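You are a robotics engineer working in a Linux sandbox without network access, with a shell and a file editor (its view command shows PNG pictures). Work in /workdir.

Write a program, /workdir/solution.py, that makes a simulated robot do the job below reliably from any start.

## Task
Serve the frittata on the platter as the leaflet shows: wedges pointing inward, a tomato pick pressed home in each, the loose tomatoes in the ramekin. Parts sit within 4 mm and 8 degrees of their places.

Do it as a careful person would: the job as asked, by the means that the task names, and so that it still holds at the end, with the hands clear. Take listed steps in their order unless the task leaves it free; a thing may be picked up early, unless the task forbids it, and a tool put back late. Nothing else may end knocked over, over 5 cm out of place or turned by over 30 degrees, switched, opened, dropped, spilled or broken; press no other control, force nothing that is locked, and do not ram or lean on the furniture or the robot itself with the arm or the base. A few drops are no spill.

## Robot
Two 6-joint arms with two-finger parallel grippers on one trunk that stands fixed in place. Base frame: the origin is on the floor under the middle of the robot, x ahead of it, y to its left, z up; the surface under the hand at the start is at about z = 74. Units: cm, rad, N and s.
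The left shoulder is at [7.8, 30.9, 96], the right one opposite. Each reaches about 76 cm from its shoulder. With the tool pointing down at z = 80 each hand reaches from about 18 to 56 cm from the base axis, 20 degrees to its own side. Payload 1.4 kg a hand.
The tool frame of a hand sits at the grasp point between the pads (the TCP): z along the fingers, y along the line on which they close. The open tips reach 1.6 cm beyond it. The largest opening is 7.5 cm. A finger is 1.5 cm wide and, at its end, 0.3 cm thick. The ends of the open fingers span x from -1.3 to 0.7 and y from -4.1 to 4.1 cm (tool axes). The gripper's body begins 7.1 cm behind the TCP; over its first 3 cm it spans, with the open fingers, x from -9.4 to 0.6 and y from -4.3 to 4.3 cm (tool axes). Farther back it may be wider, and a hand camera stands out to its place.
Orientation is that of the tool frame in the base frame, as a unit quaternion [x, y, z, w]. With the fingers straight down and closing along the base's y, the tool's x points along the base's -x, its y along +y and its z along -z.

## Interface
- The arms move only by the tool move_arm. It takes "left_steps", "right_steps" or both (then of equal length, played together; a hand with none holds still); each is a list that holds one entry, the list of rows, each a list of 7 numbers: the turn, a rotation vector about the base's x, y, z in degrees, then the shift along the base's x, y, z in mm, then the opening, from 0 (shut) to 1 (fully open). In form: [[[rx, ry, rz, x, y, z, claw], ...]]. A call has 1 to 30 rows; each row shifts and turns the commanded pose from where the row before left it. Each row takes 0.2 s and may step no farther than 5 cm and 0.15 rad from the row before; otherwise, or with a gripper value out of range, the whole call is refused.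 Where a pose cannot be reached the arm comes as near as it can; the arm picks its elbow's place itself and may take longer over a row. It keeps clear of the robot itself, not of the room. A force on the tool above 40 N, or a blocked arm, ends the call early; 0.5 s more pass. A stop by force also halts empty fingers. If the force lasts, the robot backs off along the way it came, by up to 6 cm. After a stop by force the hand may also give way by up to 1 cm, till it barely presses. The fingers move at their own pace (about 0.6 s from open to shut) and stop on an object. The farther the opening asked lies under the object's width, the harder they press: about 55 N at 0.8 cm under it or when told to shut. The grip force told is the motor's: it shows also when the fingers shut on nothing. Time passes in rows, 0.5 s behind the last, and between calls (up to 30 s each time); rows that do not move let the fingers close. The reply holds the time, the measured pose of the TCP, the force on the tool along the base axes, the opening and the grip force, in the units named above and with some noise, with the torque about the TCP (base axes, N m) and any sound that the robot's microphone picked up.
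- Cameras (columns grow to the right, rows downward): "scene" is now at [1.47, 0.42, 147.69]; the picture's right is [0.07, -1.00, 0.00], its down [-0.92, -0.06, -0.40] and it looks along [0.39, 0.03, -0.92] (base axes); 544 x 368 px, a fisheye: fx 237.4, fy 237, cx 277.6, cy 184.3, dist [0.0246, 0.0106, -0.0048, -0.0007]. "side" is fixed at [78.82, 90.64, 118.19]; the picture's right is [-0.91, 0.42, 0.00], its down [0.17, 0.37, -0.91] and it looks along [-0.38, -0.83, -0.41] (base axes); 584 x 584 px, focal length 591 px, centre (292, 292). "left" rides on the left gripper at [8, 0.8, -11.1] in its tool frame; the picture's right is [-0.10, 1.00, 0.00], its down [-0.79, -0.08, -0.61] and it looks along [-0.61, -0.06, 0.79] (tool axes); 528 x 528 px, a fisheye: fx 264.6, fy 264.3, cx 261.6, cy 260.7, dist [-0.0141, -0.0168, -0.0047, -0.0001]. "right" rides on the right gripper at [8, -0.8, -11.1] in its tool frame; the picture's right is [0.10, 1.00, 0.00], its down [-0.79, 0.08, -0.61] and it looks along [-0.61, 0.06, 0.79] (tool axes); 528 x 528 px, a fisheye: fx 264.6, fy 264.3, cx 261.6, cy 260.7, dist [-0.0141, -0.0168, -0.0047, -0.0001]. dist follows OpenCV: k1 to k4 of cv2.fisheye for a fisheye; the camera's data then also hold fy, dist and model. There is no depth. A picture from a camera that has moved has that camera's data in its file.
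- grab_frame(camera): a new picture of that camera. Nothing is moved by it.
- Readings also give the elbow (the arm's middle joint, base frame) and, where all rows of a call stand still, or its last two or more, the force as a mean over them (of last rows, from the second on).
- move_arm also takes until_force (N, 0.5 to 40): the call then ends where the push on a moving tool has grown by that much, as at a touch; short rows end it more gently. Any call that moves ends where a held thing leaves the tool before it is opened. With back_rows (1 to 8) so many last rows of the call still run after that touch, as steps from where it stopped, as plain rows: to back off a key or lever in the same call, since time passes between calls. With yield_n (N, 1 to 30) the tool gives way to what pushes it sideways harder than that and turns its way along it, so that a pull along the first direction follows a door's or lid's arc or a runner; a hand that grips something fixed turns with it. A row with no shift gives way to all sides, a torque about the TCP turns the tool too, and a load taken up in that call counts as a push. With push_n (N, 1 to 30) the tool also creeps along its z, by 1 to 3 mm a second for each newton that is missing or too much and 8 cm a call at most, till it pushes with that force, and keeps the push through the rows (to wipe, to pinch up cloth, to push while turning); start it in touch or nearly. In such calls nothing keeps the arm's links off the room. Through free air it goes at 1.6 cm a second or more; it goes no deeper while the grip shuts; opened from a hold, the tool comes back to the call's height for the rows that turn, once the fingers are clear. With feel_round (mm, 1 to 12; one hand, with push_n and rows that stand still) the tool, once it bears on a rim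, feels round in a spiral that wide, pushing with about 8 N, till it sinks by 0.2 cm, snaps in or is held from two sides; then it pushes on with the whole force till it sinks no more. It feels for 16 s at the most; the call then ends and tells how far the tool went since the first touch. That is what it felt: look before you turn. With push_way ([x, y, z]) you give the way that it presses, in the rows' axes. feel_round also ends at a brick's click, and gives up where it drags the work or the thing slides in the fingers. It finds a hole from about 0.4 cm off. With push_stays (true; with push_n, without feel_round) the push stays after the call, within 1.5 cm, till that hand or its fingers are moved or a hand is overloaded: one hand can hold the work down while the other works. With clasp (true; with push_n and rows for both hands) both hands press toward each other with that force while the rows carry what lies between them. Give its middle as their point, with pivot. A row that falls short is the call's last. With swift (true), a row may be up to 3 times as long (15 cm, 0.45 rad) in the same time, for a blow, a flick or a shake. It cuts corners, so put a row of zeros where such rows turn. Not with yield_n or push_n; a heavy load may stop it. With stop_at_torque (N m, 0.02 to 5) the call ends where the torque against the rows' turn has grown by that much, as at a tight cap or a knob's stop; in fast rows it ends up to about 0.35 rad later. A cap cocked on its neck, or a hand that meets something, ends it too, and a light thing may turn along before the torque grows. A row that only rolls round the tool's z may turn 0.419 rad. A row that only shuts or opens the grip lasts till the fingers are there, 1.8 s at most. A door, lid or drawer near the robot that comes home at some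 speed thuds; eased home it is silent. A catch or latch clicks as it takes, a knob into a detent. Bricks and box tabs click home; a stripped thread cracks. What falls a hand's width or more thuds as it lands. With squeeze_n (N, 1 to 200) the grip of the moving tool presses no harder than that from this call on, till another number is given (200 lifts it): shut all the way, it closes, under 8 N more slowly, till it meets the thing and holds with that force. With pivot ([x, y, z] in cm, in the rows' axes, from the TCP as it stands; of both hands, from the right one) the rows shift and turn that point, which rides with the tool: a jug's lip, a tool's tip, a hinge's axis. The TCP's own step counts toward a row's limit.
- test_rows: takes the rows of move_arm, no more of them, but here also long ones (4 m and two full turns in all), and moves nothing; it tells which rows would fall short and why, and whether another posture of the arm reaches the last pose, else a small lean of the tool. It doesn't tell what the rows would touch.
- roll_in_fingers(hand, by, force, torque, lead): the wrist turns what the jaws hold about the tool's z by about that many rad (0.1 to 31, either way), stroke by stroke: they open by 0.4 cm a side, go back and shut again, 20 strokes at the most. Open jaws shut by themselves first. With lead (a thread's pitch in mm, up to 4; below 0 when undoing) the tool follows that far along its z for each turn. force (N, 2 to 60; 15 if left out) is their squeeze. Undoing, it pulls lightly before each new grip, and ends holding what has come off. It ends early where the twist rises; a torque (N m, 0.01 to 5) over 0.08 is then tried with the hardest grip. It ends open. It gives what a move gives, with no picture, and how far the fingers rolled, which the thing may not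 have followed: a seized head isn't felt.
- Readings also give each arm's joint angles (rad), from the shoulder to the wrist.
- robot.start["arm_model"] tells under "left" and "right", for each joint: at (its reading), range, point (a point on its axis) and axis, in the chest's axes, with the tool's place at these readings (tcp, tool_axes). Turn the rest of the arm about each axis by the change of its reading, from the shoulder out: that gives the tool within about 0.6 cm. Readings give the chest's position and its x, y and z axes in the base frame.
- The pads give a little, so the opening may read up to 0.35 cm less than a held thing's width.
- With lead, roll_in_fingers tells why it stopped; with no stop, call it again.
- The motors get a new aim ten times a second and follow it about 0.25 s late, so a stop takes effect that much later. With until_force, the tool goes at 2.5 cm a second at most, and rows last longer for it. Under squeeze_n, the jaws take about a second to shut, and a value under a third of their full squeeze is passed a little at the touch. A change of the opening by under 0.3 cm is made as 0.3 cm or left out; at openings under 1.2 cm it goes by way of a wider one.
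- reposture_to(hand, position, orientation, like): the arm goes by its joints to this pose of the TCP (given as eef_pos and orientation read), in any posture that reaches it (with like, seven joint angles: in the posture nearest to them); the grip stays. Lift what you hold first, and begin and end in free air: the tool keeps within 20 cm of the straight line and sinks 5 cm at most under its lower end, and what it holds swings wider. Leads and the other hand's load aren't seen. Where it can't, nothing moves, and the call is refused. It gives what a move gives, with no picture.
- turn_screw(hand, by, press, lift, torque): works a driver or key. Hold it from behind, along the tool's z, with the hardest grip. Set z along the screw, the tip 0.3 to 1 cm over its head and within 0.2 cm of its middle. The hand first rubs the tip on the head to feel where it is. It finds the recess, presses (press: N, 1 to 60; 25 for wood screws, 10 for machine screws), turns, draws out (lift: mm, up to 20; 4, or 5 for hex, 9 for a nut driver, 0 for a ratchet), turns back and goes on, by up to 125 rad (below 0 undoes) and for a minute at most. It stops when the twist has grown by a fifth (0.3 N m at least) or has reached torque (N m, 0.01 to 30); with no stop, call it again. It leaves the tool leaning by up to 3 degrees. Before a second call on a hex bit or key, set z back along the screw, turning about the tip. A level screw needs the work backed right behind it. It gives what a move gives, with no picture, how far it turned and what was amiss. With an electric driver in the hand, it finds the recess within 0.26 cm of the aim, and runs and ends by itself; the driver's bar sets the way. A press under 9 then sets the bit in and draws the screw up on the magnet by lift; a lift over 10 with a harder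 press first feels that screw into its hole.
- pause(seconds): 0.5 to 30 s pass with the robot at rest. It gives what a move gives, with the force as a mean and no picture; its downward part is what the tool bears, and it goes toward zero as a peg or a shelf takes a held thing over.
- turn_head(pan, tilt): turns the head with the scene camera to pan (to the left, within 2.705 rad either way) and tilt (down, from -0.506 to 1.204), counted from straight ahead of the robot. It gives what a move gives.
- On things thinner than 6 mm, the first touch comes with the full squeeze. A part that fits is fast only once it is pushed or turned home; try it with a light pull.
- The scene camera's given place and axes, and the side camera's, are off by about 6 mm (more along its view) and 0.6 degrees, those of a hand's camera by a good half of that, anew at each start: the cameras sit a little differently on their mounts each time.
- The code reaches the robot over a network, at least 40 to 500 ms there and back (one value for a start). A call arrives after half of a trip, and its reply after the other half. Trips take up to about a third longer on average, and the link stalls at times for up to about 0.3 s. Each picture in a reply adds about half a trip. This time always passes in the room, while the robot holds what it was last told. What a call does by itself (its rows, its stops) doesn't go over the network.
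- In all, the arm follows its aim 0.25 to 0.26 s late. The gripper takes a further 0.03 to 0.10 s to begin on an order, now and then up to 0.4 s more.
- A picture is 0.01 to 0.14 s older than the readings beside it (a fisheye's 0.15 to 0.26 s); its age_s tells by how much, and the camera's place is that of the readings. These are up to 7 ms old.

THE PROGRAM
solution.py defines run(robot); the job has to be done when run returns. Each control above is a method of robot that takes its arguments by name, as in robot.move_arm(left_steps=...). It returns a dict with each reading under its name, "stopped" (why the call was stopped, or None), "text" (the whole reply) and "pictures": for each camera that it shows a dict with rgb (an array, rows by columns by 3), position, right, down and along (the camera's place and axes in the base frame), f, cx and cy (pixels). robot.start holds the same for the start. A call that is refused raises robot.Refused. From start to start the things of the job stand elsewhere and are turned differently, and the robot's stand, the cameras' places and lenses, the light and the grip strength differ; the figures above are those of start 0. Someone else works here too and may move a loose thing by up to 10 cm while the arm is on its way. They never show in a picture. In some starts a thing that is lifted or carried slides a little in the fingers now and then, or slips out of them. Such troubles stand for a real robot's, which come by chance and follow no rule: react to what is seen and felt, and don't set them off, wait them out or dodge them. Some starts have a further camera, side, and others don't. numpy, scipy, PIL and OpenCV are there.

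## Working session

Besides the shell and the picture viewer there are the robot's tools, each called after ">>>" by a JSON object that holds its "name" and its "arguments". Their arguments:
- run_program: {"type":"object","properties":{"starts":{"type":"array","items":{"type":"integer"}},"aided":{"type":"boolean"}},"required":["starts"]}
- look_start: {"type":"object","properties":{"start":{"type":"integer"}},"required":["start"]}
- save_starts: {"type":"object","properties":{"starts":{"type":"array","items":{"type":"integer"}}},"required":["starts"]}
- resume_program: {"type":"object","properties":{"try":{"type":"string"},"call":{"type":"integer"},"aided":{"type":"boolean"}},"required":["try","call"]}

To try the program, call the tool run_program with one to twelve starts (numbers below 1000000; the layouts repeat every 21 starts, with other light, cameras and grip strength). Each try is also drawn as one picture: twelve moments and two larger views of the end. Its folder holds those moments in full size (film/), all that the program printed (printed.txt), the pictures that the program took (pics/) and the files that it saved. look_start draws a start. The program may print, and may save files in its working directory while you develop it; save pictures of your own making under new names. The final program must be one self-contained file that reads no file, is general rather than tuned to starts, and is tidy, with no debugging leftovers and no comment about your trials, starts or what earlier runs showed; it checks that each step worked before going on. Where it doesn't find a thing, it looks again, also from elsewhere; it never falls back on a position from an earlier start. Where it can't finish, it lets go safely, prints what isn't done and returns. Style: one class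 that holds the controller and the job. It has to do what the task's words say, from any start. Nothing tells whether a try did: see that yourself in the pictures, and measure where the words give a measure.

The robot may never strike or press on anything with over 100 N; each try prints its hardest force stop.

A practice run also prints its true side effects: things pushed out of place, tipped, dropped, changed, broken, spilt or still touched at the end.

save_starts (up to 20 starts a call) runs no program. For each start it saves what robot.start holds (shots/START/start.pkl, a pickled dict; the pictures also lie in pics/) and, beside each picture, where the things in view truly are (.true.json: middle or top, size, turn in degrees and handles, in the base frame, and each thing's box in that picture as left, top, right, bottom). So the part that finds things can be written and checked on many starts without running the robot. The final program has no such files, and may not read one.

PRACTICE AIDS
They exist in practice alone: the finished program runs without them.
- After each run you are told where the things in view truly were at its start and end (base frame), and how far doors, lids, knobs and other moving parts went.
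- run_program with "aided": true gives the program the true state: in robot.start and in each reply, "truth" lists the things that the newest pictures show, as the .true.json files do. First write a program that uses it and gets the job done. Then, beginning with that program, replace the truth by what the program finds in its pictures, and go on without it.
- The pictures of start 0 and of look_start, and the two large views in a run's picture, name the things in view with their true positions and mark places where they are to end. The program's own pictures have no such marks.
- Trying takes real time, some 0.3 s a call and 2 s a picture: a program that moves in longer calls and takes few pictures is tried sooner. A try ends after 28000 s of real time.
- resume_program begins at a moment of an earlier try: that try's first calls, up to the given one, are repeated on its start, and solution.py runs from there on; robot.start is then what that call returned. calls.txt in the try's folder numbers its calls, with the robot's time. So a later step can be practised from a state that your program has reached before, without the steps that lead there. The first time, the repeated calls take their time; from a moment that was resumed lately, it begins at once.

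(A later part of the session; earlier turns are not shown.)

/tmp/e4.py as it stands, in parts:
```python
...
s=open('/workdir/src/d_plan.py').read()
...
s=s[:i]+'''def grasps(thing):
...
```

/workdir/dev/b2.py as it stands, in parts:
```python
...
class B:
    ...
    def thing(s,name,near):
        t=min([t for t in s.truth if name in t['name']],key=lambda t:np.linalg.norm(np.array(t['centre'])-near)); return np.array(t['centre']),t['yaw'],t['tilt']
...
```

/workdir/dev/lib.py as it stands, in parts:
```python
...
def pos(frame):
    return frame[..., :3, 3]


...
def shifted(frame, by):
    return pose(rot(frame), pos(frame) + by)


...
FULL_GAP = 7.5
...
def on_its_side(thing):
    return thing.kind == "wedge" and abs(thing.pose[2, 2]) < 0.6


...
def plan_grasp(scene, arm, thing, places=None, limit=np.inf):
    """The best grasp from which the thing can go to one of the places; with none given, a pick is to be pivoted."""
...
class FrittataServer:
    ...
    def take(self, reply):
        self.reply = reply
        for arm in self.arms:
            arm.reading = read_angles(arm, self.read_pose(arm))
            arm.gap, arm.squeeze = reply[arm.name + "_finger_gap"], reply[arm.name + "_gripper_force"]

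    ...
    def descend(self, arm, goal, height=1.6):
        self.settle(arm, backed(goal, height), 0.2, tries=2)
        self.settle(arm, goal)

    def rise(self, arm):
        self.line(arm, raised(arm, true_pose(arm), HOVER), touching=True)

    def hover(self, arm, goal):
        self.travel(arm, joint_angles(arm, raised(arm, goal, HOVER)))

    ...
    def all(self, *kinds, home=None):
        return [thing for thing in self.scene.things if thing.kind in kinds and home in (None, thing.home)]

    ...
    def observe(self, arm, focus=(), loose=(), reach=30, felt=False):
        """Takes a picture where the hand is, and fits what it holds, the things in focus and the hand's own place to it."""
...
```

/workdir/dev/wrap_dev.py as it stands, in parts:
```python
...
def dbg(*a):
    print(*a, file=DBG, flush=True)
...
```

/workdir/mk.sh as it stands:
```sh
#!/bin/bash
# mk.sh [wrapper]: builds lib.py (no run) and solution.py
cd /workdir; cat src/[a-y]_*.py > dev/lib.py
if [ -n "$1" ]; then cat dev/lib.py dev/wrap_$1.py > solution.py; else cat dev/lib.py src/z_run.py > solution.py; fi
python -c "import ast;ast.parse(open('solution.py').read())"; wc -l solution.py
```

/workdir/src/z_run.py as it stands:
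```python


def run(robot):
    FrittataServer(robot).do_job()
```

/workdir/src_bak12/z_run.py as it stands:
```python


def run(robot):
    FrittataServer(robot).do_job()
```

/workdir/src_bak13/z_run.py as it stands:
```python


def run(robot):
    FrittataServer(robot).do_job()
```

```bash
cd /workdir; cat > dev/ws.py <<'E'
import sys,re,glob
for f in sorted(sum((glob.glob('/workdir/runs/%s*/dbg.txt'%p) for p in sys.argv[1:]),[])):
    out=[];cur=None
    for l in open(f):
        m=re.match(r'\[(\d+) .*TAKE (\w)\w+ (\w+) \[(.*?)\] gap ([\d.]+) cost (\S+) ybt \[(.*?)\] at \[(.*?)\]',l)
        if m:
            cur=None
            if m[3]=='wedge': cur=['%s%s t%s a%s z%.1f:'%(m[1],m[2],m[7].split()[2],m[8].split()[0],float(m[4].split()[2]))]; out.append(cur); last=9; 
            continue
        if cur is None: continue
        m=re.match(r'\[(\d+) .*fingers ([\d.]+) (\d+ )?\(([\d.]+), ([-\d.]+)\)',l)
        if m:
            o,g,F=float(m[2]),float(m[4]),float(m[5])
            if o<last and o<5.3: cur.append('%s%.2f/%.1f'%('%.2f>'%o if abs(o-g)>.12 and o else '',g,F))
            last=o
            if m[3]: cur=None
        elif 'TEXT' in l: cur.append('T')
        elif 'STEP' in l: cur=None
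    print(f.split('/')[-2])
    for c in out:
        if len(c)>1: print('   ',' '.join(c))
E
python dev/ws.py 069
```

```text
069_start100
    48l t15. a3.95 z75.3: T 5.05/1.8 4.80/12.8
    247l t38. a4.24 z75.3: 5.08/1.1 4.84>4.71/45.1 4.56/14.1
    277l t38. a4.24 z75.3: 5.08/1.4 4.80/11.7
    305r t-8. a3.44 z76.1: 4.93/7.1 4.84/11.6
    343l t30. a3.56 z76.5: 5.05/2.2 4.80/11.9
    370l t30. a4.14 z75.3: 5.08/1.5 4.80/11.1
    398r t30. a4.14 z76.1: 5.08/1.1 T 4.84/0.0 4.71/4.1 4.59/10.2
    425l t-0. a3.77 z75.3: 5.08/4.2 4.96/10.2
    459l t15. a2.1 z75.5: 4.40/0.0 2.54/2.6 2.45/12.4
    487l t-7. a2.1 z75.7: 4.40/0.1 2.54/3.0 2.45/11.9
    516l t-14. a4.36 z75.5: 4.93/5.4 4.84/10.9
    571l t51. a4.48 z76.5: 4.93/4.9 4.80/11.0
    596l t-0. a3.93 z75.3: 4.93/5.7 4.80/11.3
    717l t42. a3.38 z76.1: 4.93/5.2 4.80/11.3
    741l t30. a3.56 z76.1: 5.08/1.6 4.80/12.1
    812l t38. a0.84 z76.1: 3.63/0.0 3.53/0.1 3.38/2.5 3.25/9.1
    844r t15. a3.96 z76.1: 4.99/0.0 4.84/1.5 4.59/12.0
    874r t15. a3.96 z76.1: 4.99/0.0 4.84/2.0 4.59/11.8
    1051l t51. a3.22 z76.1: 5.05/2.7 4.80/12.7
    1072l t23. a4.03 z76.1: 4.93/6.4 4.80/11.3
    1161l t-0. a3.77 z76.1: 5.05/1.9 4.80/12.6
    1185r t-0. a3.67 z75.3: 5.08/1.5 4.84/12.5
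    1211r t-0. a3.77 z76.1: 5.05/2.6 4.80/12.3
    1234r t7. a3.85 z76.1: 5.05/2.1 4.80/12.5
069_start20
    235l t40. a4.14 z76.0: 5.07/2.1 4.85/12.7
    261l t22. a4.03 z76.5: 4.95/6.4 4.86/11.1
    288l t24. a3.96 z75.9: 4.95/8.1 4.88/12.7
    311l t15. a3.96 z76.1: T 5.06/2.7 4.91/8.2
    333r t42. a3.38 z76.1: 4.94/6.4 4.86/12.2
    354l t22. a4.03 z76.5: 5.06/2.5 4.84/13.0
    383l t29. a4.14 z76.1: T 5.06/2.0 4.84/12.2
    404l t-8. a3.61 z76.1: T 5.06/2.4 4.85/12.8
    427l t30. a4.14 z76.1: 5.06/1.9 4.85/12.8
    451l t30. a-0.09 z76.1: 4.56/0.1 3.33/9.6 3.33/9.6
    487l t54. a0.09 z75.7: 4.58/0.0 T 3.25/0.5 3.04>2.87/42.5 2.89/17.8
    518l t-13. a4.36 z75.5: 4.97/6.8 4.88/12.2
    604l t15. a3.96 z76.1: T 5.06/2.9 4.85/12.8
    849l t15. a3.74 z76.1: 4.94/7.2 4.86/11.9
    874r t-7. a3.61 z76.1: 5.07/2.1 4.94/9.5
    898r t-8. a3.44 z76.1: 4.95/8.0 4.88/12.8
    921r t34. a3.53 z76.1: 4.95/6.7 4.86/11.6
    941l t-7. a3.44 z76.1: 4.97/7.0 4.89/11.8
    967r t-8. a3.44 z76.1: 4.97/7.4 4.89/12.6
    991r t-8. a3.61 z76.1: T 5.06/3.1 4.91/9.0
    1015r t-15. a3.15 z76.1: 5.08/2.3 4.95/9.4
    1038r t-15. a3.15 z76.1: 4.95/7.7 4.88/12.6
    1145r t30. a3.56 z76.1: 5.07/2.1 4.85/12.5
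    1170r t-8. a3.61 z76.1: 5.06/2.2 4.93/9.0
    1192r t38. a3.46 z76.1: T 5.04/3.0 4.91/8.5
069_start22
    201l t34. a4.17 z76.5: 5.07/2.8 4.79/12.7
    228l t30. a4.14 z76.5: 5.07/0.0 4.86/0.8 T 4.66/0.0 4.42/0.1 4.28/4.1 4.18/10.4
    263l t0. a3.93 z76.5: T 4.96/7.6 4.90/11.8
    288l t28. a0.51 z76.1: 5.07/0.1 3.67/0.2 3.57/0.0 T 3.30/0.1 3.23/1.2 3.06/8.9
    323l t49. a0.86 z76.1: 3.54/7.3 3.47/13.3
    343l t-24. a2.56 z76.0: 5.07/1.7 4.79/12.5
    399l t51. a4.48 z76.5: 5.10/0.1 T 4.86/0.1 4.66/0.6 T 4.45>3.98/30.1 4.15/9.8
    426l t-0. a3.93 z75.3: 5.10/0.1 4.79/0.0 4.59/0.1 4.49/0.0 4.28/5.6 4.18/11.4
    462r t-0. a3.77 z76.1: 5.07/0.0 4.86/0.1 4.66/0.0 4.45/0.2 T 4.25>3.84/33.1 3.98/10.4
    493r t-0. a3.67 z76.1: 5.07/0.1 4.90/0.0 4.69/0.1 4.49/0.0 4.28/0.1 T 3.98/2.2 3.88/9.2
    618l t42. a3.38 z76.1: 5.07/1.6 4.79/11.3
    637l t24. a3.56 z76.5: 5.07/2.6 4.79/13.0
    661l t46. a3.34 z76.1: 5.07/2.1 4.79/12.3
    733l t38. a0.84 z76.1: 3.71/4.0 3.60/9.9
    889l t38. a0.84 z76.1: 3.74/8.7 3.74/9.6
    914l t-30. a2.13 z75.3: 5.07/0.6 4.86/7.9 4.79/11.8
069_start31
    48l t15. a3.95 z75.3: T 5.06/2.8 4.83/11.8
    71l t15. a3.95 z75.3: 4.95/6.6 4.83/11.0
    278l t34. a4.17 z75.3: T 5.06/2.9 4.83/12.8
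    306l t34. a4.17 z75.3: 5.04>4.92/6.0 4.83/11.6
    330l t23. a4.03 z75.3: 5.01/0.2 4.90/3.9 4.76/9.6
    361l t7. a3.85 z76.5: 5.04>4.92/6.3 4.83/10.5
    389l t30. a3.56 z76.5: 5.04>4.92/5.8 4.83/10.7
    416l t46. a0.86 z76.2: 3.66/0.7 T 3.47/7.0 3.40/12.9
    447l t-1. a3.93 z76.2: 5.04>4.92/6.0 4.83/10.6
    542r t38. a0.84 z76.1: 3.66/1.1 T 3.54>3.20/33.7 3.31/13.0
    568l t7. a3.85 z76.1: 5.04/0.1 T 4.78/8.1 4.71/12.7
    812l t38. a0.84 z76.1: T 3.66/2.7 3.52/9.2
069_start32
    48l t15. a3.75 z75.3: 5.04/2.8 4.82/12.7
    69l t15. a3.95 z75.3: 4.93/6.8 4.84/11.3
    253l t30. a4.14 z76.5: 5.04/2.1 4.82/12.9
    276l t23. a4.03 z75.3: 4.93/6.4 4.84/11.5
    302l t7. a3.85 z76.5: 4.93/6.2 4.82/11.4
    326l t-30. a1.96 z76.5: 5.04/0.8 4.90/3.7 4.76/10.1
    352l t-15. a3.15 z75.3: 5.07/2.2 4.93/8.1
    403l t46. a3.34 z75.3: 5.10/3.1 4.96/9.1
    423l t0. a3.93 z75.3: 5.07/0.1 T 4.84/0.0 4.73/4.2 4.59/9.3
    529l t7. a3.85 z76.1: 5.04/2.6 4.79/12.8
    552l t-7. a3.44 z76.1: 5.07/1.9 4.82/12.3
069_start33
    48l t15. a3.95 z75.3: 4.95/6.0 4.84/11.3
    258l t38. a4.24 z76.5: 4.93/6.1 4.82/10.7
    286l t38. a0.77 z75.3: 3.71/4.8 3.60/10.5
    312l t30. a4.14 z75.3: 4.93/5.8 4.84/10.9
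    338l t30. a-1.4 z76.0: 3.26/0.1 3.04/0.1 2.97/0.0 2.86/0.1 2.66/8.7 2.66/8.6
    378l t39. a0.06 z76.6: 3.24/0.0 3.10/3.1 2.99/9.7
    406l t-22. a2.56 z75.3: 5.04/0.2 4.88/2.2 4.64/12.0
    439l t50. a2.94 z76.0: 5.06/0.0 4.84/0.0 4.66/0.3 4.46/0.4 4.27/0.2 4.07/0.1
    496l t49. a3.26 z75.1: 5.09/0.0 T 4.84/8.0 4.75/11.6
    518l t7. a3.85 z75.3: 5.06/2.3 4.81/11.7
    631l t38. a0.84 z76.1: 3.64/1.4 3.51/8.9
    728l t0. a2.1 z76.2: 4.37/0.0 2.54>3.26/36.9
    802l t0. a2.1 z76.1: 4.43/0.0 2.54>3.20/36.6
```

```bash
cd /workdir; python dev/ws.py 051
```

```text
051_start28
    48l t15. a3.75 z75.3: 5.05/2.6 4.93/9.3
    240l t34. a4.17 z76.5: 5.08/2.0 4.87/12.1
    264l t22. a4.03 z76.5: 5.02/3.8 4.90/9.2
    290l t7. a3.85 z76.5: 5.08/8.7 5.08/8.6
    314l t8. a3.82 z75.3: 5.05/2.9 4.93/8.5
    341l t22. a4.03 z76.1: 5.08/2.2 4.87/11.6
    360l t7. a3.85 z76.1: 5.02/3.3 4.90/9.1
    385l t-12. a1.61 z76.1: 4.09/0.1 T 3.84/7.2 3.78/12.1
    440l t55. a3.07 z75.3: 5.02/1.7 4.80/12.3
    468l t7. a3.85 z75.3: 5.05/2.6 4.93/9.0
    547l t15. a3.96 z76.1: 5.02/3.4 4.90/9.6
    678l t38. a0.84 z76.1: 3.72/5.0 3.63/10.9
    831l t38. a0.84 z76.1: 3.72/6.7 3.66/12.3
    902l t7. a3.85 z76.1: 5.05/3.1 4.90/8.0
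    925l t7. a3.85 z76.1: 5.05/2.7 4.84/12.5
051_start29
    268l t34. a4.17 z75.3: 5.04/2.4 4.83/11.8
    294l t22. a4.03 z76.5: 5.07/1.7 4.83/11.4
    319l t23. a4.03 z76.5: 4.98/3.3 4.86/8.7
    349l t38. a0.84 z76.5: 3.66/5.1 3.57/10.8
    374l t15. a3.96 z76.1: 5.04/2.8 4.80/12.1
    401l t34. a3.53 z76.5: T 5.04/2.2 4.83/11.3
    427l t31. a0.06 z75.8: 3.66/3.3 3.48/12.8
    447l t34. a0.06 z75.3: 3.66/3.6 3.54/9.5
    471l t-0. a3.93 z75.3: 5.04/2.5 4.83/12.4
    587l t-15. a3.15 z76.1: 5.04/2.6 4.92/8.4
    659l t38. a0.84 z76.1: 3.72/3.1 3.60/9.6
    734l t-15. a0.76 z76.1: 3.66/0.8 3.57/4.7 3.48/11.1
    802l t38. a0.84 z76.1: 3.78/6.6 3.69/12.1
    873l t15. a3.96 z76.1: 5.01/3.5 4.86/8.9
051_start3
    48l t15. a3.95 z75.3: 5.04/2.1 4.83/12.8
    228l t42. a0.89 z76.5: 3.67/2.9 3.57/9.5
    256l t38. a0.84 z75.3: 3.71/2.9 3.57/9.7
    288r t42. a0.89 z76.5: 3.67/4.8 3.57/10.8
    311l t7. a3.85 z76.5: 5.00/3.5 4.79/12.6
    339l t22. a3.67 z75.3: 5.04/2.7 4.83/12.8
    367l t49. a3.26 z76.1: 5.00/4.3 4.87/9.8
    392l t44. a4.76 z76.3: 5.04/2.5 4.90/9.0
    420l t8. a3.85 z75.6: 5.04/2.5 4.79/12.2
    448l t7. a3.85 z76.1: 5.00/4.7 4.87/9.6
    609l t46. a3.34 z76.1: 5.08/2.2 4.83/12.0
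    632l t30. a3.56 z76.1: 5.08/1.4 4.83/12.3
    652r t-7. a3.61 z76.1: 5.00/2.7 4.79/12.8
    672r t-23. a2.56 z76.1: 5.04/2.2 4.83/12.3
    740r t-23. a2.56 z76.1: 5.00/2.6 4.87/8.7
    764r t-23. a2.56 z76.1: 5.04/2.5 4.79/12.6
    832l t0. a0.78 z76.1: 3.67/0.1 3.53/3.1 3.43/10.7
051_start30
    48l t15. a3.95 z75.3: 5.06/2.8 4.86/11.9
    68l t15. a3.95 z75.3: 5.02/4.0 4.90/8.6
    237l t34. a4.17 z76.1: 5.06/2.6 4.86/12.1
    259l t34. a4.17 z76.1: 5.02/3.3 4.90/8.3
    279l t30. a4.14 z75.3: 5.06/2.4 4.83/12.0
    302l t-10. a4.75 z76.5: 4.99/2.5 4.77/12.4
    329l t-7. a3.44 z75.3: 5.06/2.7 4.93/9.1
    356l t9. a0.55 z76.0: 3.64>3.78/9.4 3.78/8.9
    382l t39. a4.76 z76.5: 5.06/2.9 4.93/8.6
    409l t7. a3.85 z75.3: 5.06/3.0 4.86/12.0
    600l t38. a0.84 z76.1: 3.71/5.9 3.65/10.9
    695l t37. a0.84 z76.0: 3.65/5.0 3.58/10.5
051_start35
    199l t40. a4.17 z75.7: T 4.92/8.0 4.88/12.6
    277l t38. a4.24 z76.5: 5.04/4.1 4.88/9.9
    300l t34. a4.17 z76.5: T 4.92/7.9 4.84/12.5
    325l t23. a4.03 z75.3: 5.04/3.7 4.88/10.0
    350l t23. a0.37 z75.3: T 3.56/9.9 3.56/10.1
    382l t15. a2.1 z75.5: T 2.46>2.16/40.6 2.24/14.1
    405l t-23. a4.75 z75.3: 5.00/1.5 4.76/13.2
    434l t44. a3.15 z75.7: T 5.04/1.9 4.88/14.4
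    455l t0. a3.93 z75.3: 5.00/2.4 4.88/9.0
    571l t42. a3.38 z76.0: T 4.92/8.4 4.92/8.8
    593r t-0. a3.77 z76.0: T 5.04/0.1 T 4.76/0.3 T 4.64/0.1 4.32/0.1 4.12/0.0 3.92/0.1
    619r t15. a3.96 z76.1: 5.00/0.1 4.84/2.1 4.68/8.7
    643l t30. a3.56 z76.0: 5.04/2.7 4.92/8.8
    711l t38. a0.84 z76.1: T 3.52/4.4 3.52/9.8
051_start37
    48l t15. a3.95 z75.3: 5.03/1.9 4.81/13.2
    245l t38. a4.24 z75.3: 5.02/4.0 4.86/9.0
    280l t37. a4.24 z75.6: 5.03/3.4 4.90/9.2
    320l t30. a3.56 z76.5: 5.03/2.3 4.79/12.6
    339l t30. a4.14 z75.3: T 5.03/1.9 4.79/12.4
    366l t-0. a3.77 z75.3: 5.08/4.7 4.95/10.6
    395l t-0. a3.77 z76.1: 5.02/3.0 4.79/12.8
    421l t30. a2.1 z75.5: 2.55/3.1 2.45/11.7
    451l t30. a3.53 z75.3: 5.03/2.5 4.83/12.6
    476l t42. a3.38 z76.1: T 5.05/2.0 4.79/12.6
    522l t51. a4.48 z76.5: 5.03/2.1 4.79/13.0
    544l t7. a3.85 z75.3: T 5.03/2.2 4.79/12.5
    663l t42. a3.38 z76.1: 5.02/3.0 4.79/12.8
    686l t30. a3.56 z76.1: 5.03/2.9 4.79/12.4
    707r t-22. a2.95 z76.0: 5.03/3.3 4.91/9.4
    729l t30. a3.56 z76.1: 5.03/2.3 4.79/12.4
    800l t38. a0.84 z76.1: 3.72/5.4 3.64/11.5
051_start39
    218l t34. a4.17 z75.3: 5.06/2.0 4.80/13.7
    242l t34. a4.17 z76.5: 5.06/2.3 4.80/13.3
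    265l t22. a4.03 z76.5: 5.06/2.2 4.80/13.2
    288l t-0. a3.67 z76.5: 5.06/2.8 4.90/8.7
    304l t0. a3.67 z76.5: 5.02/3.7 4.86/9.8
    331l t30. a3.56 z76.5: T 5.02/3.2 4.86/8.8
    353l t30. a-0.05 z75.3: 3.58/0.2 T 3.42/1.5 3.17/12.6
    613l t38. a0.84 z76.1: 3.74/6.7 3.65/13.3
051_start4
    199l t51. a0.89 z76.1: 3.62>3.76/9.3 3.76/8.6
    222r t30. a4.14 z75.3: 5.10/6.6 5.02/12.0
    250l t42. a4.32 z76.2: 4.99/3.4 4.86/9.4
    276l t42. a4.32 z75.3: 5.02/3.0 4.88/9.5
    306l t-7. a3.61 z76.5: 5.02/1.3 4.77/13.2
    337l t30. a3.56 z76.5: 5.04/3.9 4.88/9.1
    362l t49. a-0.57 z75.3: 3.61/1.1 3.45/2.2 3.21/13.5
    391l t8. a3.85 z75.3: 5.04/2.7 4.82/13.3
    512l t42. a3.38 z76.0: 5.04/3.6 4.88/9.8
    579l t42. a0.89 z76.1: 3.70/5.3 3.61/11.6
    603r t38. a0.84 z76.1: 3.70/7.4 3.63/12.9
    696l t0. a3.93 z76.1: 5.08/4.6 4.95/10.9
    779l t42. a0.89 z76.1: 3.67/2.1 3.54/9.6
051_start40
    48l t15. a3.75 z75.3: 5.04/2.6 4.90/9.0
    255l t30. a4.14 z75.3: 5.04/2.1 4.82/12.1
    279l t15. a3.96 z75.3: 5.01/4.5 4.90/9.9
    307l t8. a3.85 z76.5: 5.04/3.3 4.82/12.5
    333l t0. a0.74 z75.3: 3.64/0.0 3.53/4.6 3.42/11.5
    362l t30. a3.56 z76.5: 5.07/1.8 4.82/12.1
    385l t-7. a3.44 z76.1: 5.01/4.5 4.90/10.2
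    407l t24. a0.17 z75.6: 3.61/0.1 3.53/2.4 3.42/9.2
    478l t15. a3.96 z76.1: 5.01/3.2 4.87/9.2
    544l t-7. a3.44 z76.1: 5.04/3.1 4.90/9.5
    567l t-23. a2.56 z76.1: 5.07/2.1 4.82/12.1
    637l t38. a0.84 z76.1: 3.72/5.5 3.64/11.4
    709l t-15. a0.76 z76.1: 3.64/2.6 3.53/9.5
    730r t30. a3.56 z76.1: 5.04/2.7 4.90/9.2
    800l t15. a3.96 z76.1: 5.04/3.5 4.90/8.0
    903l t-8. a3.44 z76.1: 5.04/3.6 4.90/8.7
051_start5
    269l t34. a4.17 z76.5: 5.05/2.7 4.82/12.4
    293l t30. a4.14 z76.5: 5.02/4.5 4.88/9.7
    318l t15. a3.96 z75.3: 5.04/2.8 4.90/8.4
    342l t22. a0.37 z76.5: 3.60/0.0 3.50/0.1 3.30/0.1 3.23/1.8 3.10/8.7
    379l t30. a3.56 z75.3: 5.04/2.9 4.90/8.7
    404l t-23. a2.56 z76.1: 5.05/3.1 4.91/9.4
    430l t49. a4.44 z76.5: 5.06/1.8 4.84/12.5
    453l t7. a3.85 z75.3: 5.00/4.1 4.88/9.8
    520l t38. a0.84 z76.1: 3.74/7.6 3.68/12.9
    599l t-22. a2.56 z76.1: 5.02/3.7 4.90/10.0
    844l t7. a3.85 z76.1: 5.05/2.5 4.84/13.0
    865l t-0. a3.67 z76.1: 5.02/4.2 4.90/10.0
    893l t9. a3.85 z76.1: 5.05/2.7 4.91/9.0
    914r t-8. a3.44 z76.1: 5.03/4.0 4.91/9.9
    938r t-7. a3.44 z76.1: 5.06/3.3 4.92/9.2
    960r t-7. a3.44 z76.1: 5.08/2.3 4.93/8.8
    988r t-0. a3.77 z76.1: 5.02/4.7 4.90/10.0
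    1010r t-7. a3.44 z76.1: 5.05/3.3 4.92/9.5
    1037l t37. a0.84 z76.0: 3.74/8.2 3.70/13.2
```

```bash
cd /workdir; ls -t dev/*.py | head -40 | tr '\n' ' '; echo; grep -l "squeeze_n\|fingers(" dev/s*.py | tr '\n' ' '; for i in 50 51 52 53 54 55 56 57; do [ -f dev/s$i.py ] && { echo "--- s$i"; grep -n "raw(\|kind\|s.all" dev/s$i.py | cut -c1-220 | head -8; }; done
```

```text
dev/ws.py dev/lib.py dev/s58.py dev/s56.py dev/gs5.py dev/s57.py dev/wrap_dev.py dev/s55.py dev/gs4.py dev/gs3.py dev/s54.py dev/gs2.py dev/s53.py dev/gs.py dev/s52.py dev/s51.py dev/s50.py dev/m4.py dev/m2.py dev/m3.py dev/m1.py dev/rv.py dev/k18r.py dev/k18.py dev/k17.py dev/k16r.py dev/k16.py dev/k15r.py dev/k15.py dev/k14.py dev/k13.py dev/fo.py dev/tt.py dev/k12.py dev/k1.py dev/k11.py dev/fin.py dev/sym.py dev/k10.py dev/k9.py 
dev/s4.py dev/s40.py dev/s41.py dev/s42.py dev/s45.py dev/s46.py dev/s5.py dev/s50.py dev/s51.py dev/s52.py dev/s53.py dev/s54.py dev/s55.py dev/s56.py dev/s57.py dev/s58.py dev/sym.py --- s50
4:t = [t for t in s.all('tomato') if t.pose[0, 3] > 70][0]
--- s51
5:def raw(gap):
7:t = [t for t in s.all('tomato') if t.pose[0, 3] > 70][0]
19:    a = round(rng.uniform(2.9, 4.0), 2); b = round(rng.uniform(2.2, 2.5), 2); raw(a); g0 = arm.gap; dt = raw(b); dbg('AIR', a, g0, b, arm.gap, '%.1f' % dt)
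--- s52
2:def raw(rows):
6:for t in s.all('tomato') + s.all('pick'):
13:    dbg('NEW', t.kind, pos(t.pose))
15:        a = round(rng.uniform(3.0, min(g.gap, 3.9)), 2); b = round(rng.uniform(2.19, 2.42), 2); raw([row(a)]); g0 = arm.gap
16:        dt = raw([row(b)])
17:        dbg('RES', t.kind, a, g0, b, arm.gap, arm.squeeze, '%.1f' % dt)
19:    raw([row(g.gap)]); s.rise(arm)
--- s53
2:def raw(rows, sq=200):
6:P = {'A231s6': lambda: raw([row(rng.uniform(2.29, 2.33))], 6),
7:     'B231s3': lambda: raw([row(rng.uniform(2.29, 2.33))], 3),
8:     'C220s3': lambda: raw([row(rng.uniform(2.15, 2.25))], 3),
9:     'D231s9': lambda: raw([row(rng.uniform(2.29, 2.33))], 9),
10:     'E231s1': lambda: raw([row(rng.uniform(2.29, 2.33))], 1)}
12:for t in s.all('tomato') + s.all('pick'):
19:    dbg('NEW', t.kind, pos(t.pose))
--- s54
1:def raw(rows, sq=200):
5:P = {'a': lambda: raw([row(rng.uniform(2.25, 2.35))]),
6:     'b': lambda: raw([row(rng.uniform(2.19, 2.25))]),
7:     'c': lambda: raw([row(rng.uniform(2.1, 2.2))], 3),
8:     'd': lambda: raw([row(0)], 3)}
9:for t in s.all('tomato') + s.all('pick'):
17:    dbg('NEW', t.kind, pos(t.pose))
18:    for i in range(70 if t.kind == 'tomato' else 25):
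--- s55
1:def raw(rows, sq=200):
5:for t in s.all('tomato'):
13:    dbg('NEW', t.kind, pos(t.pose))
15:        a = round(rng.uniform(2.7, max(3.1, min(g.gap, 3.9))), 2); raw([row(a)]); g0 = arm.gap
16:        aim = rng.uniform(2.23, 2.36); o = g0 - round(g0 - aim, 1) + rng.uniform(0.005, 0.035); dt = raw([row(o)])
17:        dbg('RES', t.kind, 'a', g0, round(o, 3), arm.gap, arm.squeeze, '%.1f' % dt)
19:    raw([row(g.gap)]); s.rise(arm)
--- s56
2:def raw(rows, sq=200):
7:        raw([row(7.5)]); g00 = arm.gap; raw([row(a)]); g0 = arm.gap
8:        o = 2.3 + off; dt = raw([row(o)])
12:        raw([row(0)]); g00 = arm.gap; raw([row(a)]); g0 = arm.gap
13:        o = 2.3 + off; dt = raw([row(o)])
--- s57
1:def raw(rows, sq=200):
5:for t in s.all('tomato'):
13:    dbg('NEW', t.kind, pos(t.pose))
15:        a = round(rng.uniform(2.7, max(3.1, min(g.gap, 3.9))), 2); raw([row(a)]); g0 = arm.gap
16:        aim = rng.uniform(2.25, 2.32); o = g0 - round(g0 - aim, 1) + 0.042; dt = raw([row(o)])
17:        dbg('RES', t.kind, 'a', g0, round(o, 3), arm.gap, arm.squeeze, '%.1f' % dt)
19:    raw([row(g.gap)]); s.rise(arm)
```

```bash
cd /workdir; for b in src_bak1 src_bak2 src_bak3 src_bak4 src_bak6; do echo "== $b"; grep -n -A16 "def close_on" $b/*.py | cut -d- -f3- | cut -c1-200; done; ls runs | cut -c1-3 | uniq -c | awk '{printf "%s:%s ",$2,$1}'
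```

```text
== src_bak1
== src_bak2
== src_bak3
== src_bak4
== src_bak6
002:1 003:1 004:1 005:2 006:1 007:1 008:2 009:1 010:1 011:1 012:2 013:9 014:9 015:1 016:1 017:1 018:1 019:1 020:1 021:2 022:1 023:1 024:2 025:2 026:2 027:1 028:1 029:1 030:1 031:2 032:1 033:2 034:2 035:1 036:1 037:1 038:1 039:1 040:2 041:1 042:1 043:4 044:4 045:6 046:1 047:1 048:2 049:7 050:9 051:10 052:1 053:1 054:1 055:1 056:1 057:1 058:1 059:1 060:1 061:1 062:10 063:10 064:1 065:4 066:1 067:4 068:12 069:6 
```

```bash
cd /workdir; for b in 4 6 7 8 9 10; do echo "== $b"; grep -h "self.fingers(arm, 0\|close_on\|^GENTLY\|^SQUEEZE" src_bak$b/*.py | cut -c1-200; done; python dev/ws.py 031 032 033 034 035 036 037 038 039 040 041 042 043 044 | cut -c1-120 | head -150
```

```text
== 4
SQUEEZES = {"ramekin": 20, "tomato": 3, "wedge": 3, "pick": 3}
== 6
GENTLY, FIRMLY = 3, 21
== 7
GENTLY, FIRMLY, NO_LIMIT = 3, 21, 200
    def close_on(self, arm, width, force):
        if not self.close_on(arm, grasp.width, GENTLY + 0.3 if thing.kind == "wedge" else 1.1):
            self.fingers(arm, 0, GENTLY if thing.kind == "wedge" else FIRMLY)
        self.fingers(arm, 0, 30)
            self.fingers(arm, 0, FIRMLY)
            self.fingers(arm, 0, GENTLY)
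== 8
GENTLY, SNUGLY, FIRMLY, NO_LIMIT = 3, 14, 21, 200
    def close_on(self, arm, width):
        if norm(pos(true_pose(arm)) - pos(tool)) > 0.7 or not self.close_on(arm, grasp.width):
            self.fingers(arm, 0, SNUGLY if thing.kind == "wedge" else FIRMLY)
        self.fingers(arm, 0, 30)
            self.fingers(arm, 0, FIRMLY)
            self.fingers(arm, 0, GENTLY)
== 9
GENTLY, SNUGLY, FIRMLY, NO_LIMIT = 3, 14, 21, 200
    def close_on(self, arm, width):
        if norm(pos(true_pose(arm)) - pos(tool)) > 0.7 or not self.close_on(arm, grasp.width):
            self.fingers(arm, 0, squeeze)
        self.fingers(arm, 0, 30)
            self.fingers(arm, 0, FIRMLY)
            self.fingers(arm, 0, GENTLY)
== 10
GENTLY, LIGHTLY, SNUGLY, FIRMLY, NO_LIMIT = 3, 9, 14, 21, 200
    def close_on(self, arm, width):
        if norm(pos(true_pose(arm)) - pos(tool)) > 0.7 or not self.close_on(arm, grasp.width):
            self.fingers(arm, 0, squeeze)
        self.fingers(arm, 0, 30)
            self.fingers(arm, 0, FIRMLY)
            self.fingers(arm, 0, GENTLY)
031_start18
031_start8
    237l t38. a0.84 z76.5: T
    261l t38. a0.84 z76.5: T
    319l t35. a0.11 z76.4: T
    435l t32. a-0.06 z75.7: T
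    486l t30. a0.57 z75.3: T
032_start18
033_start18
033_start5
034_start10
    64l t22. a0.36 z75.3: T
    430l t5. a0.74 z76.1: T
    447l t-1. a0.74 z75.1: T
034_start14
    183l t44. a0.84 z75.7: T
    729l t45. a0.11 z75.6: T
    746l t47. a-0.46 z75.9: T
035_start14
036_start14
037_start14
038_start10
039_start10
040_start14
    186l t44. a0.84 z75.7: 3.71/6.0 3.71/6.0
    203l t34. a0.77 z76.6: 3.65/4.1 3.65/3.8
    227l t38. a0.84 z76.5: 3.71/4.3 3.71/3.8
    245l t30. a0.71 z76.5: 3.70/4.6 3.70/4.7
    263l t31. a0.71 z75.1: 3.69/4.4 3.69/4.6
    293l t15. a2.1 z75.5: 2.54/3.5 2.54/4.0
    318l t34. a0.69 z75.3: 3.70/2.8 3.53/13.1 3.62/7.3
    347l t30. a0.17 z75.3: 3.64/0.0 3.44/6.1 3.44/5.5
    375l t46. a0.22 z75.6: 4.12/0.0 3.86/1.5 3.61/8.6 3.62/6.9
    397l t0. a0.74 z75.3: 3.62/0.0 3.42/9.0 3.44/7.0
    413l t2. a0.78 z75.2: 3.65/0.4 T 3.33/2.2 3.15/11.9 3.21/6.6
040_start16
    48l t15. a0.13 z75.3: 3.67/4.1 3.67/3.9
041_start14
    48l t38. a0.84 z76.5: 3.69/4.6 3.69/4.9
    66l t39. a0.84 z76.4: 3.69/6.3 3.69/6.4
    87l t39. a0.84 z76.4: 3.70/4.8 3.70/4.6
    166l t-8. a0.83 z76.5: 3.58/0.1 3.28/0.0 2.98/0.1 2.68/0.1
    186l t23. a3.64 z76.6: 5.04/3.5 5.04/4.0
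    204l t20. a3.64 z76.6: 5.04/4.0 5.04/4.1
    220l t19. a3.64 z76.2: 5.03/3.9 5.03/3.6
    245l t20. a3.64 z76.5: 5.00/4.1 5.00/4.5
    268l t38. a0.84 z76.5: 3.69/5.5 3.69/5.4
    283l t38. a0.84 z76.5: 3.67/5.0 3.67/4.6
    309l t38. a0.84 z76.5: 3.67/6.1 3.67/6.9
    334l t20. a3.64 z76.5: 4.99/4.3 4.99/4.5
    362l t20. a3.64 z76.5: 5.00/4.5 5.00/4.5
    390l t20. a3.64 z76.5: 4.98/4.9 4.98/5.1
042_start14
    48l t38. a0.84 z76.5: 3.69/4.8
    71l t20. a3.64 z76.5: 4.98/5.4
    95l t38. a0.84 z76.5: 3.69/6.7
    119l t20. a3.64 z76.5: 5.00/3.9
    145l t38. a0.84 z76.5: 3.66/5.2
    168l t17. a3.64 z77.0: 5.00/4.5
    192l t38. a0.84 z76.5: 3.70/7.2
    216l t20. a3.64 z76.5: 4.99/5.1
    242l t38. a0.84 z76.5: 3.65/4.3
    263l t36. a0.77 z76.7: 3.67/1.1
043_start14
    180l t44. a4.24 z75.7: 5.04/2.3 4.81/13.3
    200l t-17. a2.95 z75.9: 5.01>5.14/8.2 5.06/13.0
    224l t38. a4.24 z76.5: 5.00/3.4 4.87/9.2
    246l t34. a4.17 z76.5: 5.02/3.2 4.87/9.0
    269l t34. a4.17 z76.1: 5.03/3.3 4.88/9.0
    291l t34. a4.17 z76.1: 5.03/3.0 4.90/9.4
    315l t34. a4.17 z76.1: 5.03/2.8 4.80/13.4
    338l t34. a4.17 z76.1: 5.04/2.7 4.82/13.1
    362l t34. a4.17 z76.1: 4.99/4.8 4.86/10.0
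    381l t34. a4.17 z76.1: 5.02/3.7 4.87/9.4
    407l t15. a2.1 z75.5: 2.54/3.8 2.46/12.7
    432l t30. a4.14 z75.3: 5.02/3.7 4.88/9.0
    456l t30. a4.14 z76.1: 5.02/2.3 4.87/8.3
    478l t-15. a3.15 z75.3: 5.03/3.2 4.90/9.6
    508l t-7. a3.44 z76.2: 5.00/3.9 4.88/9.5
    528l t43. a3.22 z75.6: 5.00>5.12/8.0 5.05/13.0
    553l t8. a3.85 z75.3: 5.03/2.4 4.80/12.8
    581l t34. a4.17 z76.1: 5.04/3.0 4.90/8.5
    604l t32. a3.56 z76.0: 5.04/2.6 4.81/13.2
    625l t38. a3.46 z76.2: T 5.05/2.5 4.82/13.2
    646l t35. a4.17 z76.2: 5.06/1.8 4.81/12.8
    667l t49. a3.26 z76.1: 5.03/0.7 4.79/9.5 4.79/8.5
    688l t46. a3.34 z76.1: 5.02/1.9 4.79/13.1
043_start16
    48l t15. a3.95 z75.3: 5.04/2.4 4.89/8.2
    236l t38. a4.24 z75.3: 5.04/3.5 4.81/13.0
    263l t38. a4.24 z76.1: 5.04/2.4 4.81/12.6
    285l t38. a4.24 z76.1: 5.04/2.1 4.81/12.4
    305l t34. a4.17 z75.3: 5.06/2.2 4.83/12.4
    335l t38. a4.24 z76.1: 5.06/1.8 4.81/12.4
    355l t38. a4.24 z76.1: T 5.04/2.6 4.81/11.8
    377l t38. a4.24 z76.1: 5.04/2.7 4.81/13.1
    400l t38. a4.24 z76.1: 5.04/2.0 4.81/13.1
    427l t30. a3.56 z76.5: 5.04/1.8 4.81/12.5
    447l t34. a4.17 z75.3: 5.04/1.9 4.81/12.2
    473l t34. a4.17 z76.1: T 5.04/2.2 4.81/12.0
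    494l t34. a4.17 z76.1: 5.04/2.2 4.81/12.4
    515l t34. a4.17 z76.1: 5.04/1.8 4.81/12.9
    536l t34. a4.17 z76.1: 5.04/2.9 4.83/12.7
    558l t34. a4.17 z76.1: 5.00/4.1 4.87/10.0
    579l t34. a4.17 z76.1: 5.04/3.3 4.87/8.6
    600l t-0. a3.77 z75.3: 5.04/4.4 4.94/10.0
    624l t8. a3.85 z76.1: 5.00/4.5 4.85/9.4
    646l t0. a3.67 z76.1: 5.02/3.7 4.87/8.6
    671l t30. a2.1 z75.4: 2.54/3.4 2.46/11.7
    701l t34. a3.42 z75.3: 5.02/4.2 4.89/10.1
    727l t-23. a2.56 z76.1: 5.04/2.4 4.81/12.8
    748l t8. a3.85 z76.1: 5.04/2.2 4.81/12.9
    768l t8. a3.85 z76.1: 5.04/2.3 4.81/12.9
    791l t8. a3.85 z76.1: 5.04/2.0 4.81/12.1
    829l t52. a4.48 z76.4: 5.04/2.2 4.81/12.6
    848l t15. a3.74 z75.3: 5.04/2.1 4.81/12.7
    873l t-0. a0.74 z76.2: 3.61/0.1 3.40/8.8 3.40/9.3
043_start6
    48l t15. a3.95 z75.3: 5.04/3.0 4.82/12.2
    219l t38. a4.24 z76.5: 5.06/1.9 4.80/12.3
    242l t34. a4.17 z76.5: 5.04/2.4 4.80/12.4
    269l t38. a4.24 z76.1: 5.04/2.1 4.80/12.6
    293l t34. a4.17 z76.1: 5.04/1.9 T 1.58/0.2
    327l t38. a4.24 z76.1: 5.04/2.6 4.80/12.1
    354l t23. a4.03 z76.5: 5.04/2.6 4.80/12.4
    377l t34. a4.17 z75.3: 4.93/6.1 4.82/10.6
    400l t-8. a3.44 z75.3: 5.06/1.7 4.84/12.5
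    425l t39. a3.08 z75.9: 4.99/3.8 4.86/9.1
    450l t34. a3.42 z75.3: 4.93/6.9 4.84/11.3
    472l t42. a3.38 z76.1: 5.06/1.2 4.82/11.9
    496l t49. a3.26 z76.1: 5.06/1.8 4.82/11.5
    516l t49. a3.26 z76.1: 5.04/1.1 4.73/11.2 4.75/11.9
    537l t49. a3.26 z76.1: 4.99/1.8 4.75/12.4
    559l t46. a3.34 z76.1: 4.99/2.9 4.80/13.4
    579l t7. a3.85 z75.3: 5.04/2.8 4.80/11.8
043_start9
    140l t15. a3.95 z75.3: 5.05/3.1 4.84/11.8
    161l t15. a3.95 z75.3: 5.02/3.7 4.87/8.8
    336l t34. a4.17 z75.3: 5.02/3.2 4.81/12.1
    361l t34. a4.17 z76.1: T 5.05/2.0 4.81/10.3
    386l t34. a4.17 z76.1: 5.05/2.1 4.81/11.6
    410l t34. a4.17 z76.1: 5.05/2.0 4.81/11.3
    431l t34. a4.17 z76.1: 5.05/1.4 4.81/11.4
    454l t34. a4.17 z76.1: 5.05/2.5 4.84/10.8
    474l t30. a4.14 z75.3: 4.99/2.9 4.81/11.8
    498l t30. a4.14 z76.1: 5.05/2.2 4.81/11.2
    521l t30. a4.14 z76.1: 5.05/1.3 4.81/11.2
    547l t30. a4.14 z76.1: 5.05/1.7 4.84/11.2
    573l t30. a4.14 z76.1: 5.05/1.3 4.84/11.0
    596l t30. a4.14 z76.1: 5.05/2.0 4.81/11.5
```

```bash
cd /workdir; cat > dev/s59.py <<'E'
rng = np.random.default_rng()
def raw(gap, sq=200, n=1):
    c = s.robot.clock; s.take(s.robot.move_arm(**{arm.name + '_steps': [[[0, 0, 0, 0, 0, 0, gap / FULL_GAP]] * n]}, squeeze_n=sq)); arm.claw = gap / FULL_GAP
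    return '%.2f/%.1f/%.1f%s' % (arm.gap, arm.squeeze, s.robot.clock - c, 'T' * bool(s.reply['stopped']))
P = {'s4': lambda w: [raw(0, 4), raw(0, 4)],
     's7': lambda w: [raw(0, 7), raw(0, 7)],
     's14': lambda w: [raw(0, 14), raw(0, 14)],
     'deep': lambda w: ['%.3f' % o + '>' + raw(o) for o in [w - rng.uniform(0.2, 0.5)]],
     'near': lambda w: ['%.3f' % o + '>' + raw(o) for o in [w - rng.uniform(-0.05, 0.2)]],
     'lim': lambda w: ['%.3f' % o + '>' + raw(o, 7) for o in [w - rng.uniform(-0.05, 0.5)]]}
names = list(P); k = int(rng.integers(6))
for t in s.all('wedge'):
    if on_its_side(t): continue
    gs = [g for g in (plan_grasp(s.scene, a, t) for a in s.arms) if g and g.cost < 12]
    if not gs: continue
    g = min(gs, key=lambda g: g.cost); arm = g.arm
    try:
        arm.claw = g.gap / FULL_GAP; s.hover(arm, g.tool); p = g.thing.pose; s.observe(arm, [g.thing], [g.thing]); tool = shifted(g.tool, pos(g.thing.pose) - pos(p)); s.descend(arm, tool)
        w = g.width + 0.1
        for rep in range(3):
            name = names[k % 6]; k += 1
            dbg('NEW', name, '%.2f' % g.width, pos(t.pose))
            for i in range(14):
                out = P[name](w); out += [raw(0, 10, 3)]; w2 = arm.gap + arm.squeeze / 33
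                dbg('RES', name, *out, 'w%.2f' % w2)
                if arm.squeeze < 1: break
                w = w2; raw(w + rng.uniform(0.8, 1.5))
            if arm.squeeze < 1 and arm.gap < 1: break
        raw(g.gap); s.rise(arm)
    except RuntimeError as e:
        dbg('ERR', e); continue
E
echo '{"script":"/workdir/dev/s59.py"}' > dev/cfg.json; ./mk.sh dev
```

```text
2484 solution.py
```

>>> {"name": "run_program", "arguments": {"starts": [22,31,32,35], "aided": true}}

```text
start 22: the program ran to its end; ended at 1260 s after 828 calls; force stops 0; side effects: fp wedge3 broken; picture: runs/070_start22/film.png
truly, at the start (base frame, cm): serving platter middle [56.5, -4.0, 74.8], turned -90.0 degrees; salad ramekin middle [73.6, -38.0, 75.7], turned -157.0 degrees; salad tomato middle [56.6, -42.0, 75.2], turned -119.0 degrees; salad tomato middle [36.6, -30.7, 75.2], turned 75.0 degrees; salad tomato middle [51.3, -46.7, 75.2], turned 21.0 degrees; salad tomato middle [30.7, -1.0, 75.2], turned 15.0 degrees; frittata wedge middle [50.5, 33.6, 76.5], turned 8.0 degrees; frittata wedge middle [49.6, 25.6, 76.5], turned -11.0 degrees; frittata wedge middle [51.3, 16.4, 76.5], turned 179.0 degrees; frittata wedge middle [59.8, 39.7, 76.2], turned 131.0 degrees; frittata wedge middle [71.8, 33.3, 76.1], turned 3.0 degrees; frittata wedge middle [67.9, 21.1, 76.5], turned -93.0 degrees; tomato pick middle [22.9, -17.7, 75.2], turned 100.0 degrees; tomato pick middle [43.9, -37.7, 75.8], turned 100.0 degrees; tomato pick middle [27.3, -44.0, 75.2], turned -165.0 degrees; tomato pick middle [42.4, -21.3, 75.8], turned 165.0 degrees
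truly, at the end (base frame, cm): serving platter middle [56.5, -4.0, 74.8], turned -90.0 degrees; salad ramekin middle [73.6, -38.0, 75.7], turned -157.0 degrees; salad tomato middle [56.6, -42.0, 75.2], turned -119.0 degrees; salad tomato middle [36.6, -30.7, 75.2], turned 75.0 degrees; salad tomato middle [51.3, -46.7, 75.2], turned 21.0 degrees; salad tomato middle [30.7, -1.0, 75.2], turned 15.0 degrees; frittata wedge middle [50.3, 33.6, 76.5], turned 5.0 degrees; frittata wedge middle [49.5, 26.0, 76.5], turned -11.0 degrees; frittata wedge middle [51.6, 16.6, 76.5], turned -178.0 degrees; frittata wedge middle [60.0, 40.8, 76.0], turned 132.0 degrees; frittata wedge middle [71.3, 32.7, 76.1], turned -4.0 degrees; frittata wedge middle [67.9, 21.0, 76.5], turned -93.0 degrees; tomato pick middle [22.9, -17.7, 75.2], turned 100.0 degrees; tomato pick middle [43.9, -37.7, 75.8], turned 100.0 degrees; tomato pick middle [27.3, -44.0, 75.2], turned -165.0 degrees; tomato pick middle [42.4, -21.3, 75.8], turned 165.0 degrees
calls 828 [0, 0, 0] 0 real 1612

start 31: the program ran to its end; ended at 1520 s after 981 calls; force stops 0; side effects: fp wedge0 broken; fp wedge3 broken; fp wedge4 broken; picture: runs/070_start31/film.png
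truly, at the start (base frame, cm): serving platter middle [56.5, 1.0, 74.8], turned -90.0 degrees; salad ramekin middle [80.8, -26.6, 75.7], turned 169.0 degrees; salad tomato middle [36.3, -20.1, 75.2], turned 81.0 degrees; salad tomato middle [22.0, -28.3, 75.2], turned -154.0 degrees; salad tomato middle [34.2, -28.8, 75.2], turned -122.0 degrees; salad tomato middle [66.4, -16.5, 75.2], turned -63.0 degrees; frittata wedge middle [53.8, 38.5, 76.5], turned 165.0 degrees; frittata wedge middle [34.8, 12.2, 75.3], turned 7.0 degrees; frittata wedge middle [33.6, -0.1, 75.3], turned 20.0 degrees; frittata wedge middle [38.5, 30.8, 75.3], turned 88.0 degrees; frittata wedge middle [68.4, 40.1, 76.3], turned 29.0 degrees; frittata wedge middle [56.4, 27.1, 76.5], turned -161.0 degrees; tomato pick middle [66.7, -36.4, 75.2], turned 99.0 degrees; tomato pick middle [52.5, -41.5, 75.2], turned -77.0 degrees; tomato pick middle [47.5, -21.6, 75.2], turned -47.0 degrees; tomato pick middle [64.4, -23.2, 75.2], turned 67.0 degrees
truly, at the end (base frame, cm): serving platter middle [56.5, 1.0, 74.8], turned -90.0 degrees; salad ramekin middle [80.8, -26.6, 75.7], turned 169.0 degrees; salad tomato middle [36.3, -20.1, 75.2], turned 81.0 degrees; salad tomato middle [22.0, -28.3, 75.2], turned -154.0 degrees; salad tomato middle [34.2, -28.8, 75.2], turned -122.0 degrees; salad tomato middle [66.4, -16.5, 75.2], turned -63.0 degrees; frittata wedge middle [54.1, 38.4, 76.5], turned 167.0 degrees; frittata wedge middle [34.6, 12.4, 75.3], turned 5.0 degrees; frittata wedge middle [33.3, 0.2, 75.3], turned 14.0 degrees; frittata wedge middle [38.2, 30.7, 75.3], turned 83.0 degrees; frittata wedge middle [69.2, 40.0, 76.2], turned 28.0 degrees; frittata wedge middle [56.4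, 27.2, 76.5], turned -160.0 degrees; tomato pick middle [66.7, -36.4, 75.2], turned 99.0 degrees; tomato pick middle [52.5, -41.5, 75.2], turned -77.0 degrees; tomato pick middle [47.5, -21.6, 75.2], turned -47.0 degrees; tomato pick middle [64.4, -23.2, 75.2], turned 67.0 degrees
calls 981 [0, 0, 0] 0 real 1570

start 32: the program ran to its end; ended at 1360 s after 815 calls; force stops 0; side effects: none; picture: runs/070_start32/film.png
truly, at the start (base frame, cm): serving platter middle [56.5, 6.0, 74.8], turned -90.0 degrees; salad ramekin middle [66.8, -22.4, 75.7], turned 82.0 degrees; salad tomato middle [67.4, -12.9, 75.2], turned 47.0 degrees; salad tomato middle [24.9, -5.7, 75.2], turned -22.0 degrees; salad tomato middle [38.7, -14.8, 75.2], turned -151.0 degrees; salad tomato middle [35.5, -23.4, 75.2], turned -96.0 degrees; frittata wedge middle [51.1, 49.6, 76.5], turned -94.0 degrees; frittata wedge middle [46.9, 34.3, 76.5], turned 0.0 degrees; frittata wedge middle [36.5, 8.5, 75.3], turned 105.0 degrees; frittata wedge middle [60.4, 38.9, 76.5], turned -115.0 degrees; frittata wedge middle [69.2, 45.0, 75.3], turned -91.0 degrees; frittata wedge middle [34.5, 21.7, 75.3], turned -40.0 degrees; tomato pick middle [43.6, -36.0, 75.2], turned -66.0 degrees; tomato pick middle [48.6, -18.9, 75.2], turned -9.0 degrees; tomato pick middle [65.5, -33.4, 75.2], turned -37.0 degrees; tomato pick middle [55.4, -30.2, 75.2], turned 176.0 degrees
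truly, at the end (base frame, cm): serving platter middle [56.5, 6.0, 74.8], turned -90.0 degrees; salad ramekin middle [66.8, -22.4, 75.7], turned 82.0 degrees; salad tomato middle [67.4, -12.9, 75.2], turned 47.0 degrees; salad tomato middle [24.9, -5.7, 75.2], turned -22.0 degrees; salad tomato middle [38.7, -14.8, 75.2], turned -151.0 degrees; salad tomato middle [35.5, -23.4, 75.2], turned -96.0 degrees; frittata wedge middle [51.1, 49.7, 76.5], turned -95.0 degrees; frittata wedge middle [46.6, 34.4, 76.5], turned -4.0 degrees; frittata wedge middle [36.3, 8.3, 75.3], turned 101.0 degrees; frittata wedge middle [60.7, 38.9, 76.5], turned -116.0 degrees; frittata wedge middle [69.2, 45.0, 75.3], turned -91.0 degrees; frittata wedge middle [34.5, 21.8, 75.3], turned -43.0 degrees; tomato pick middle [43.6, -36.0, 75.2], turned -66.0 degrees; tomato pick middle [48.6, -18.9, 75.2], turned -9.0 degrees; tomato pick middle [65.5, -33.4, 75.2], turned -37.0 degrees; tomato pick middle [55.4, -30.2, 75.2], turned 176.0 degrees
calls 815 [0, 0, 0] 0 real 1513

start 35: the program ran to its end; ended at 1360 s after 813 calls; force stops 0; side effects: fp wedge4 broken; picture: runs/070_start35/film.png
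truly, at the start (base frame, cm): serving platter middle [56.5, -4.0, 74.8], turned -90.0 degrees; salad ramekin middle [65.9, -27.2, 75.7], turned -92.0 degrees; salad tomato middle [58.6, -40.3, 75.2], turned 179.0 degrees; salad tomato middle [25.7, -38.7, 75.2], turned 178.0 degrees; salad tomato middle [27.9, -25.3, 75.2], turned -99.0 degrees; salad tomato middle [36.7, -18.5, 75.2], turned 8.0 degrees; frittata wedge middle [38.8, 37.8, 75.4], turned 21.0 degrees; frittata wedge middle [50.4, 37.0, 76.5], turned 105.0 degrees; frittata wedge middle [39.4, 19.0, 75.7], turned -73.0 degrees; frittata wedge middle [61.0, 43.3, 75.3], turned -97.0 degrees; frittata wedge middle [52.6, 26.0, 76.5], turned 27.0 degrees; frittata wedge middle [68.5, 14.2, 75.7], turned -149.0 degrees; tomato pick middle [43.6, -29.5, 75.8], turned 71.0 degrees; tomato pick middle [56.0, -46.6, 75.2], turned -156.0 degrees; tomato pick middle [40.0, -41.9, 75.2], turned -81.0 degrees; tomato pick middle [63.7, -36.4, 75.2], turned -172.0 degrees
truly, at the end (base frame, cm): serving platter middle [56.5, -4.0, 74.8], turned -90.0 degrees; salad ramekin middle [65.9, -27.2, 75.7], turned -92.0 degrees; salad tomato middle [58.6, -40.3, 75.2], turned 179.0 degrees; salad tomato middle [25.7, -38.7, 75.2], turned 178.0 degrees; salad tomato middle [27.9, -25.3, 75.2], turned -99.0 degrees; salad tomato middle [36.7, -18.5, 75.2], turned 8.0 degrees; frittata wedge middle [38.8, 37.8, 75.4], turned 21.0 degrees; frittata wedge middle [50.2, 37.3, 76.3], turned 104.0 degrees; frittata wedge middle [39.6, 19.3, 75.7], turned -80.0 degrees; frittata wedge middle [61.4, 43.4, 75.3], turned -103.0 degrees; frittata wedge middle [52.6, 25.9, 76.5], turned 27.0 degrees; frittata wedge middle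 [68.6, 13.8, 75.7], turned -153.0 degrees; tomato pick middle [43.6, -29.5, 75.8], turned 71.0 degrees; tomato pick middle [56.0, -46.6, 75.2], turned -156.0 degrees; tomato pick middle [40.0, -41.9, 75.2], turned -81.0 degrees; tomato pick middle [63.7, -36.4, 75.2], turned -172.0 degrees
calls 813 [0, 0, 0] 0 real 1505
```

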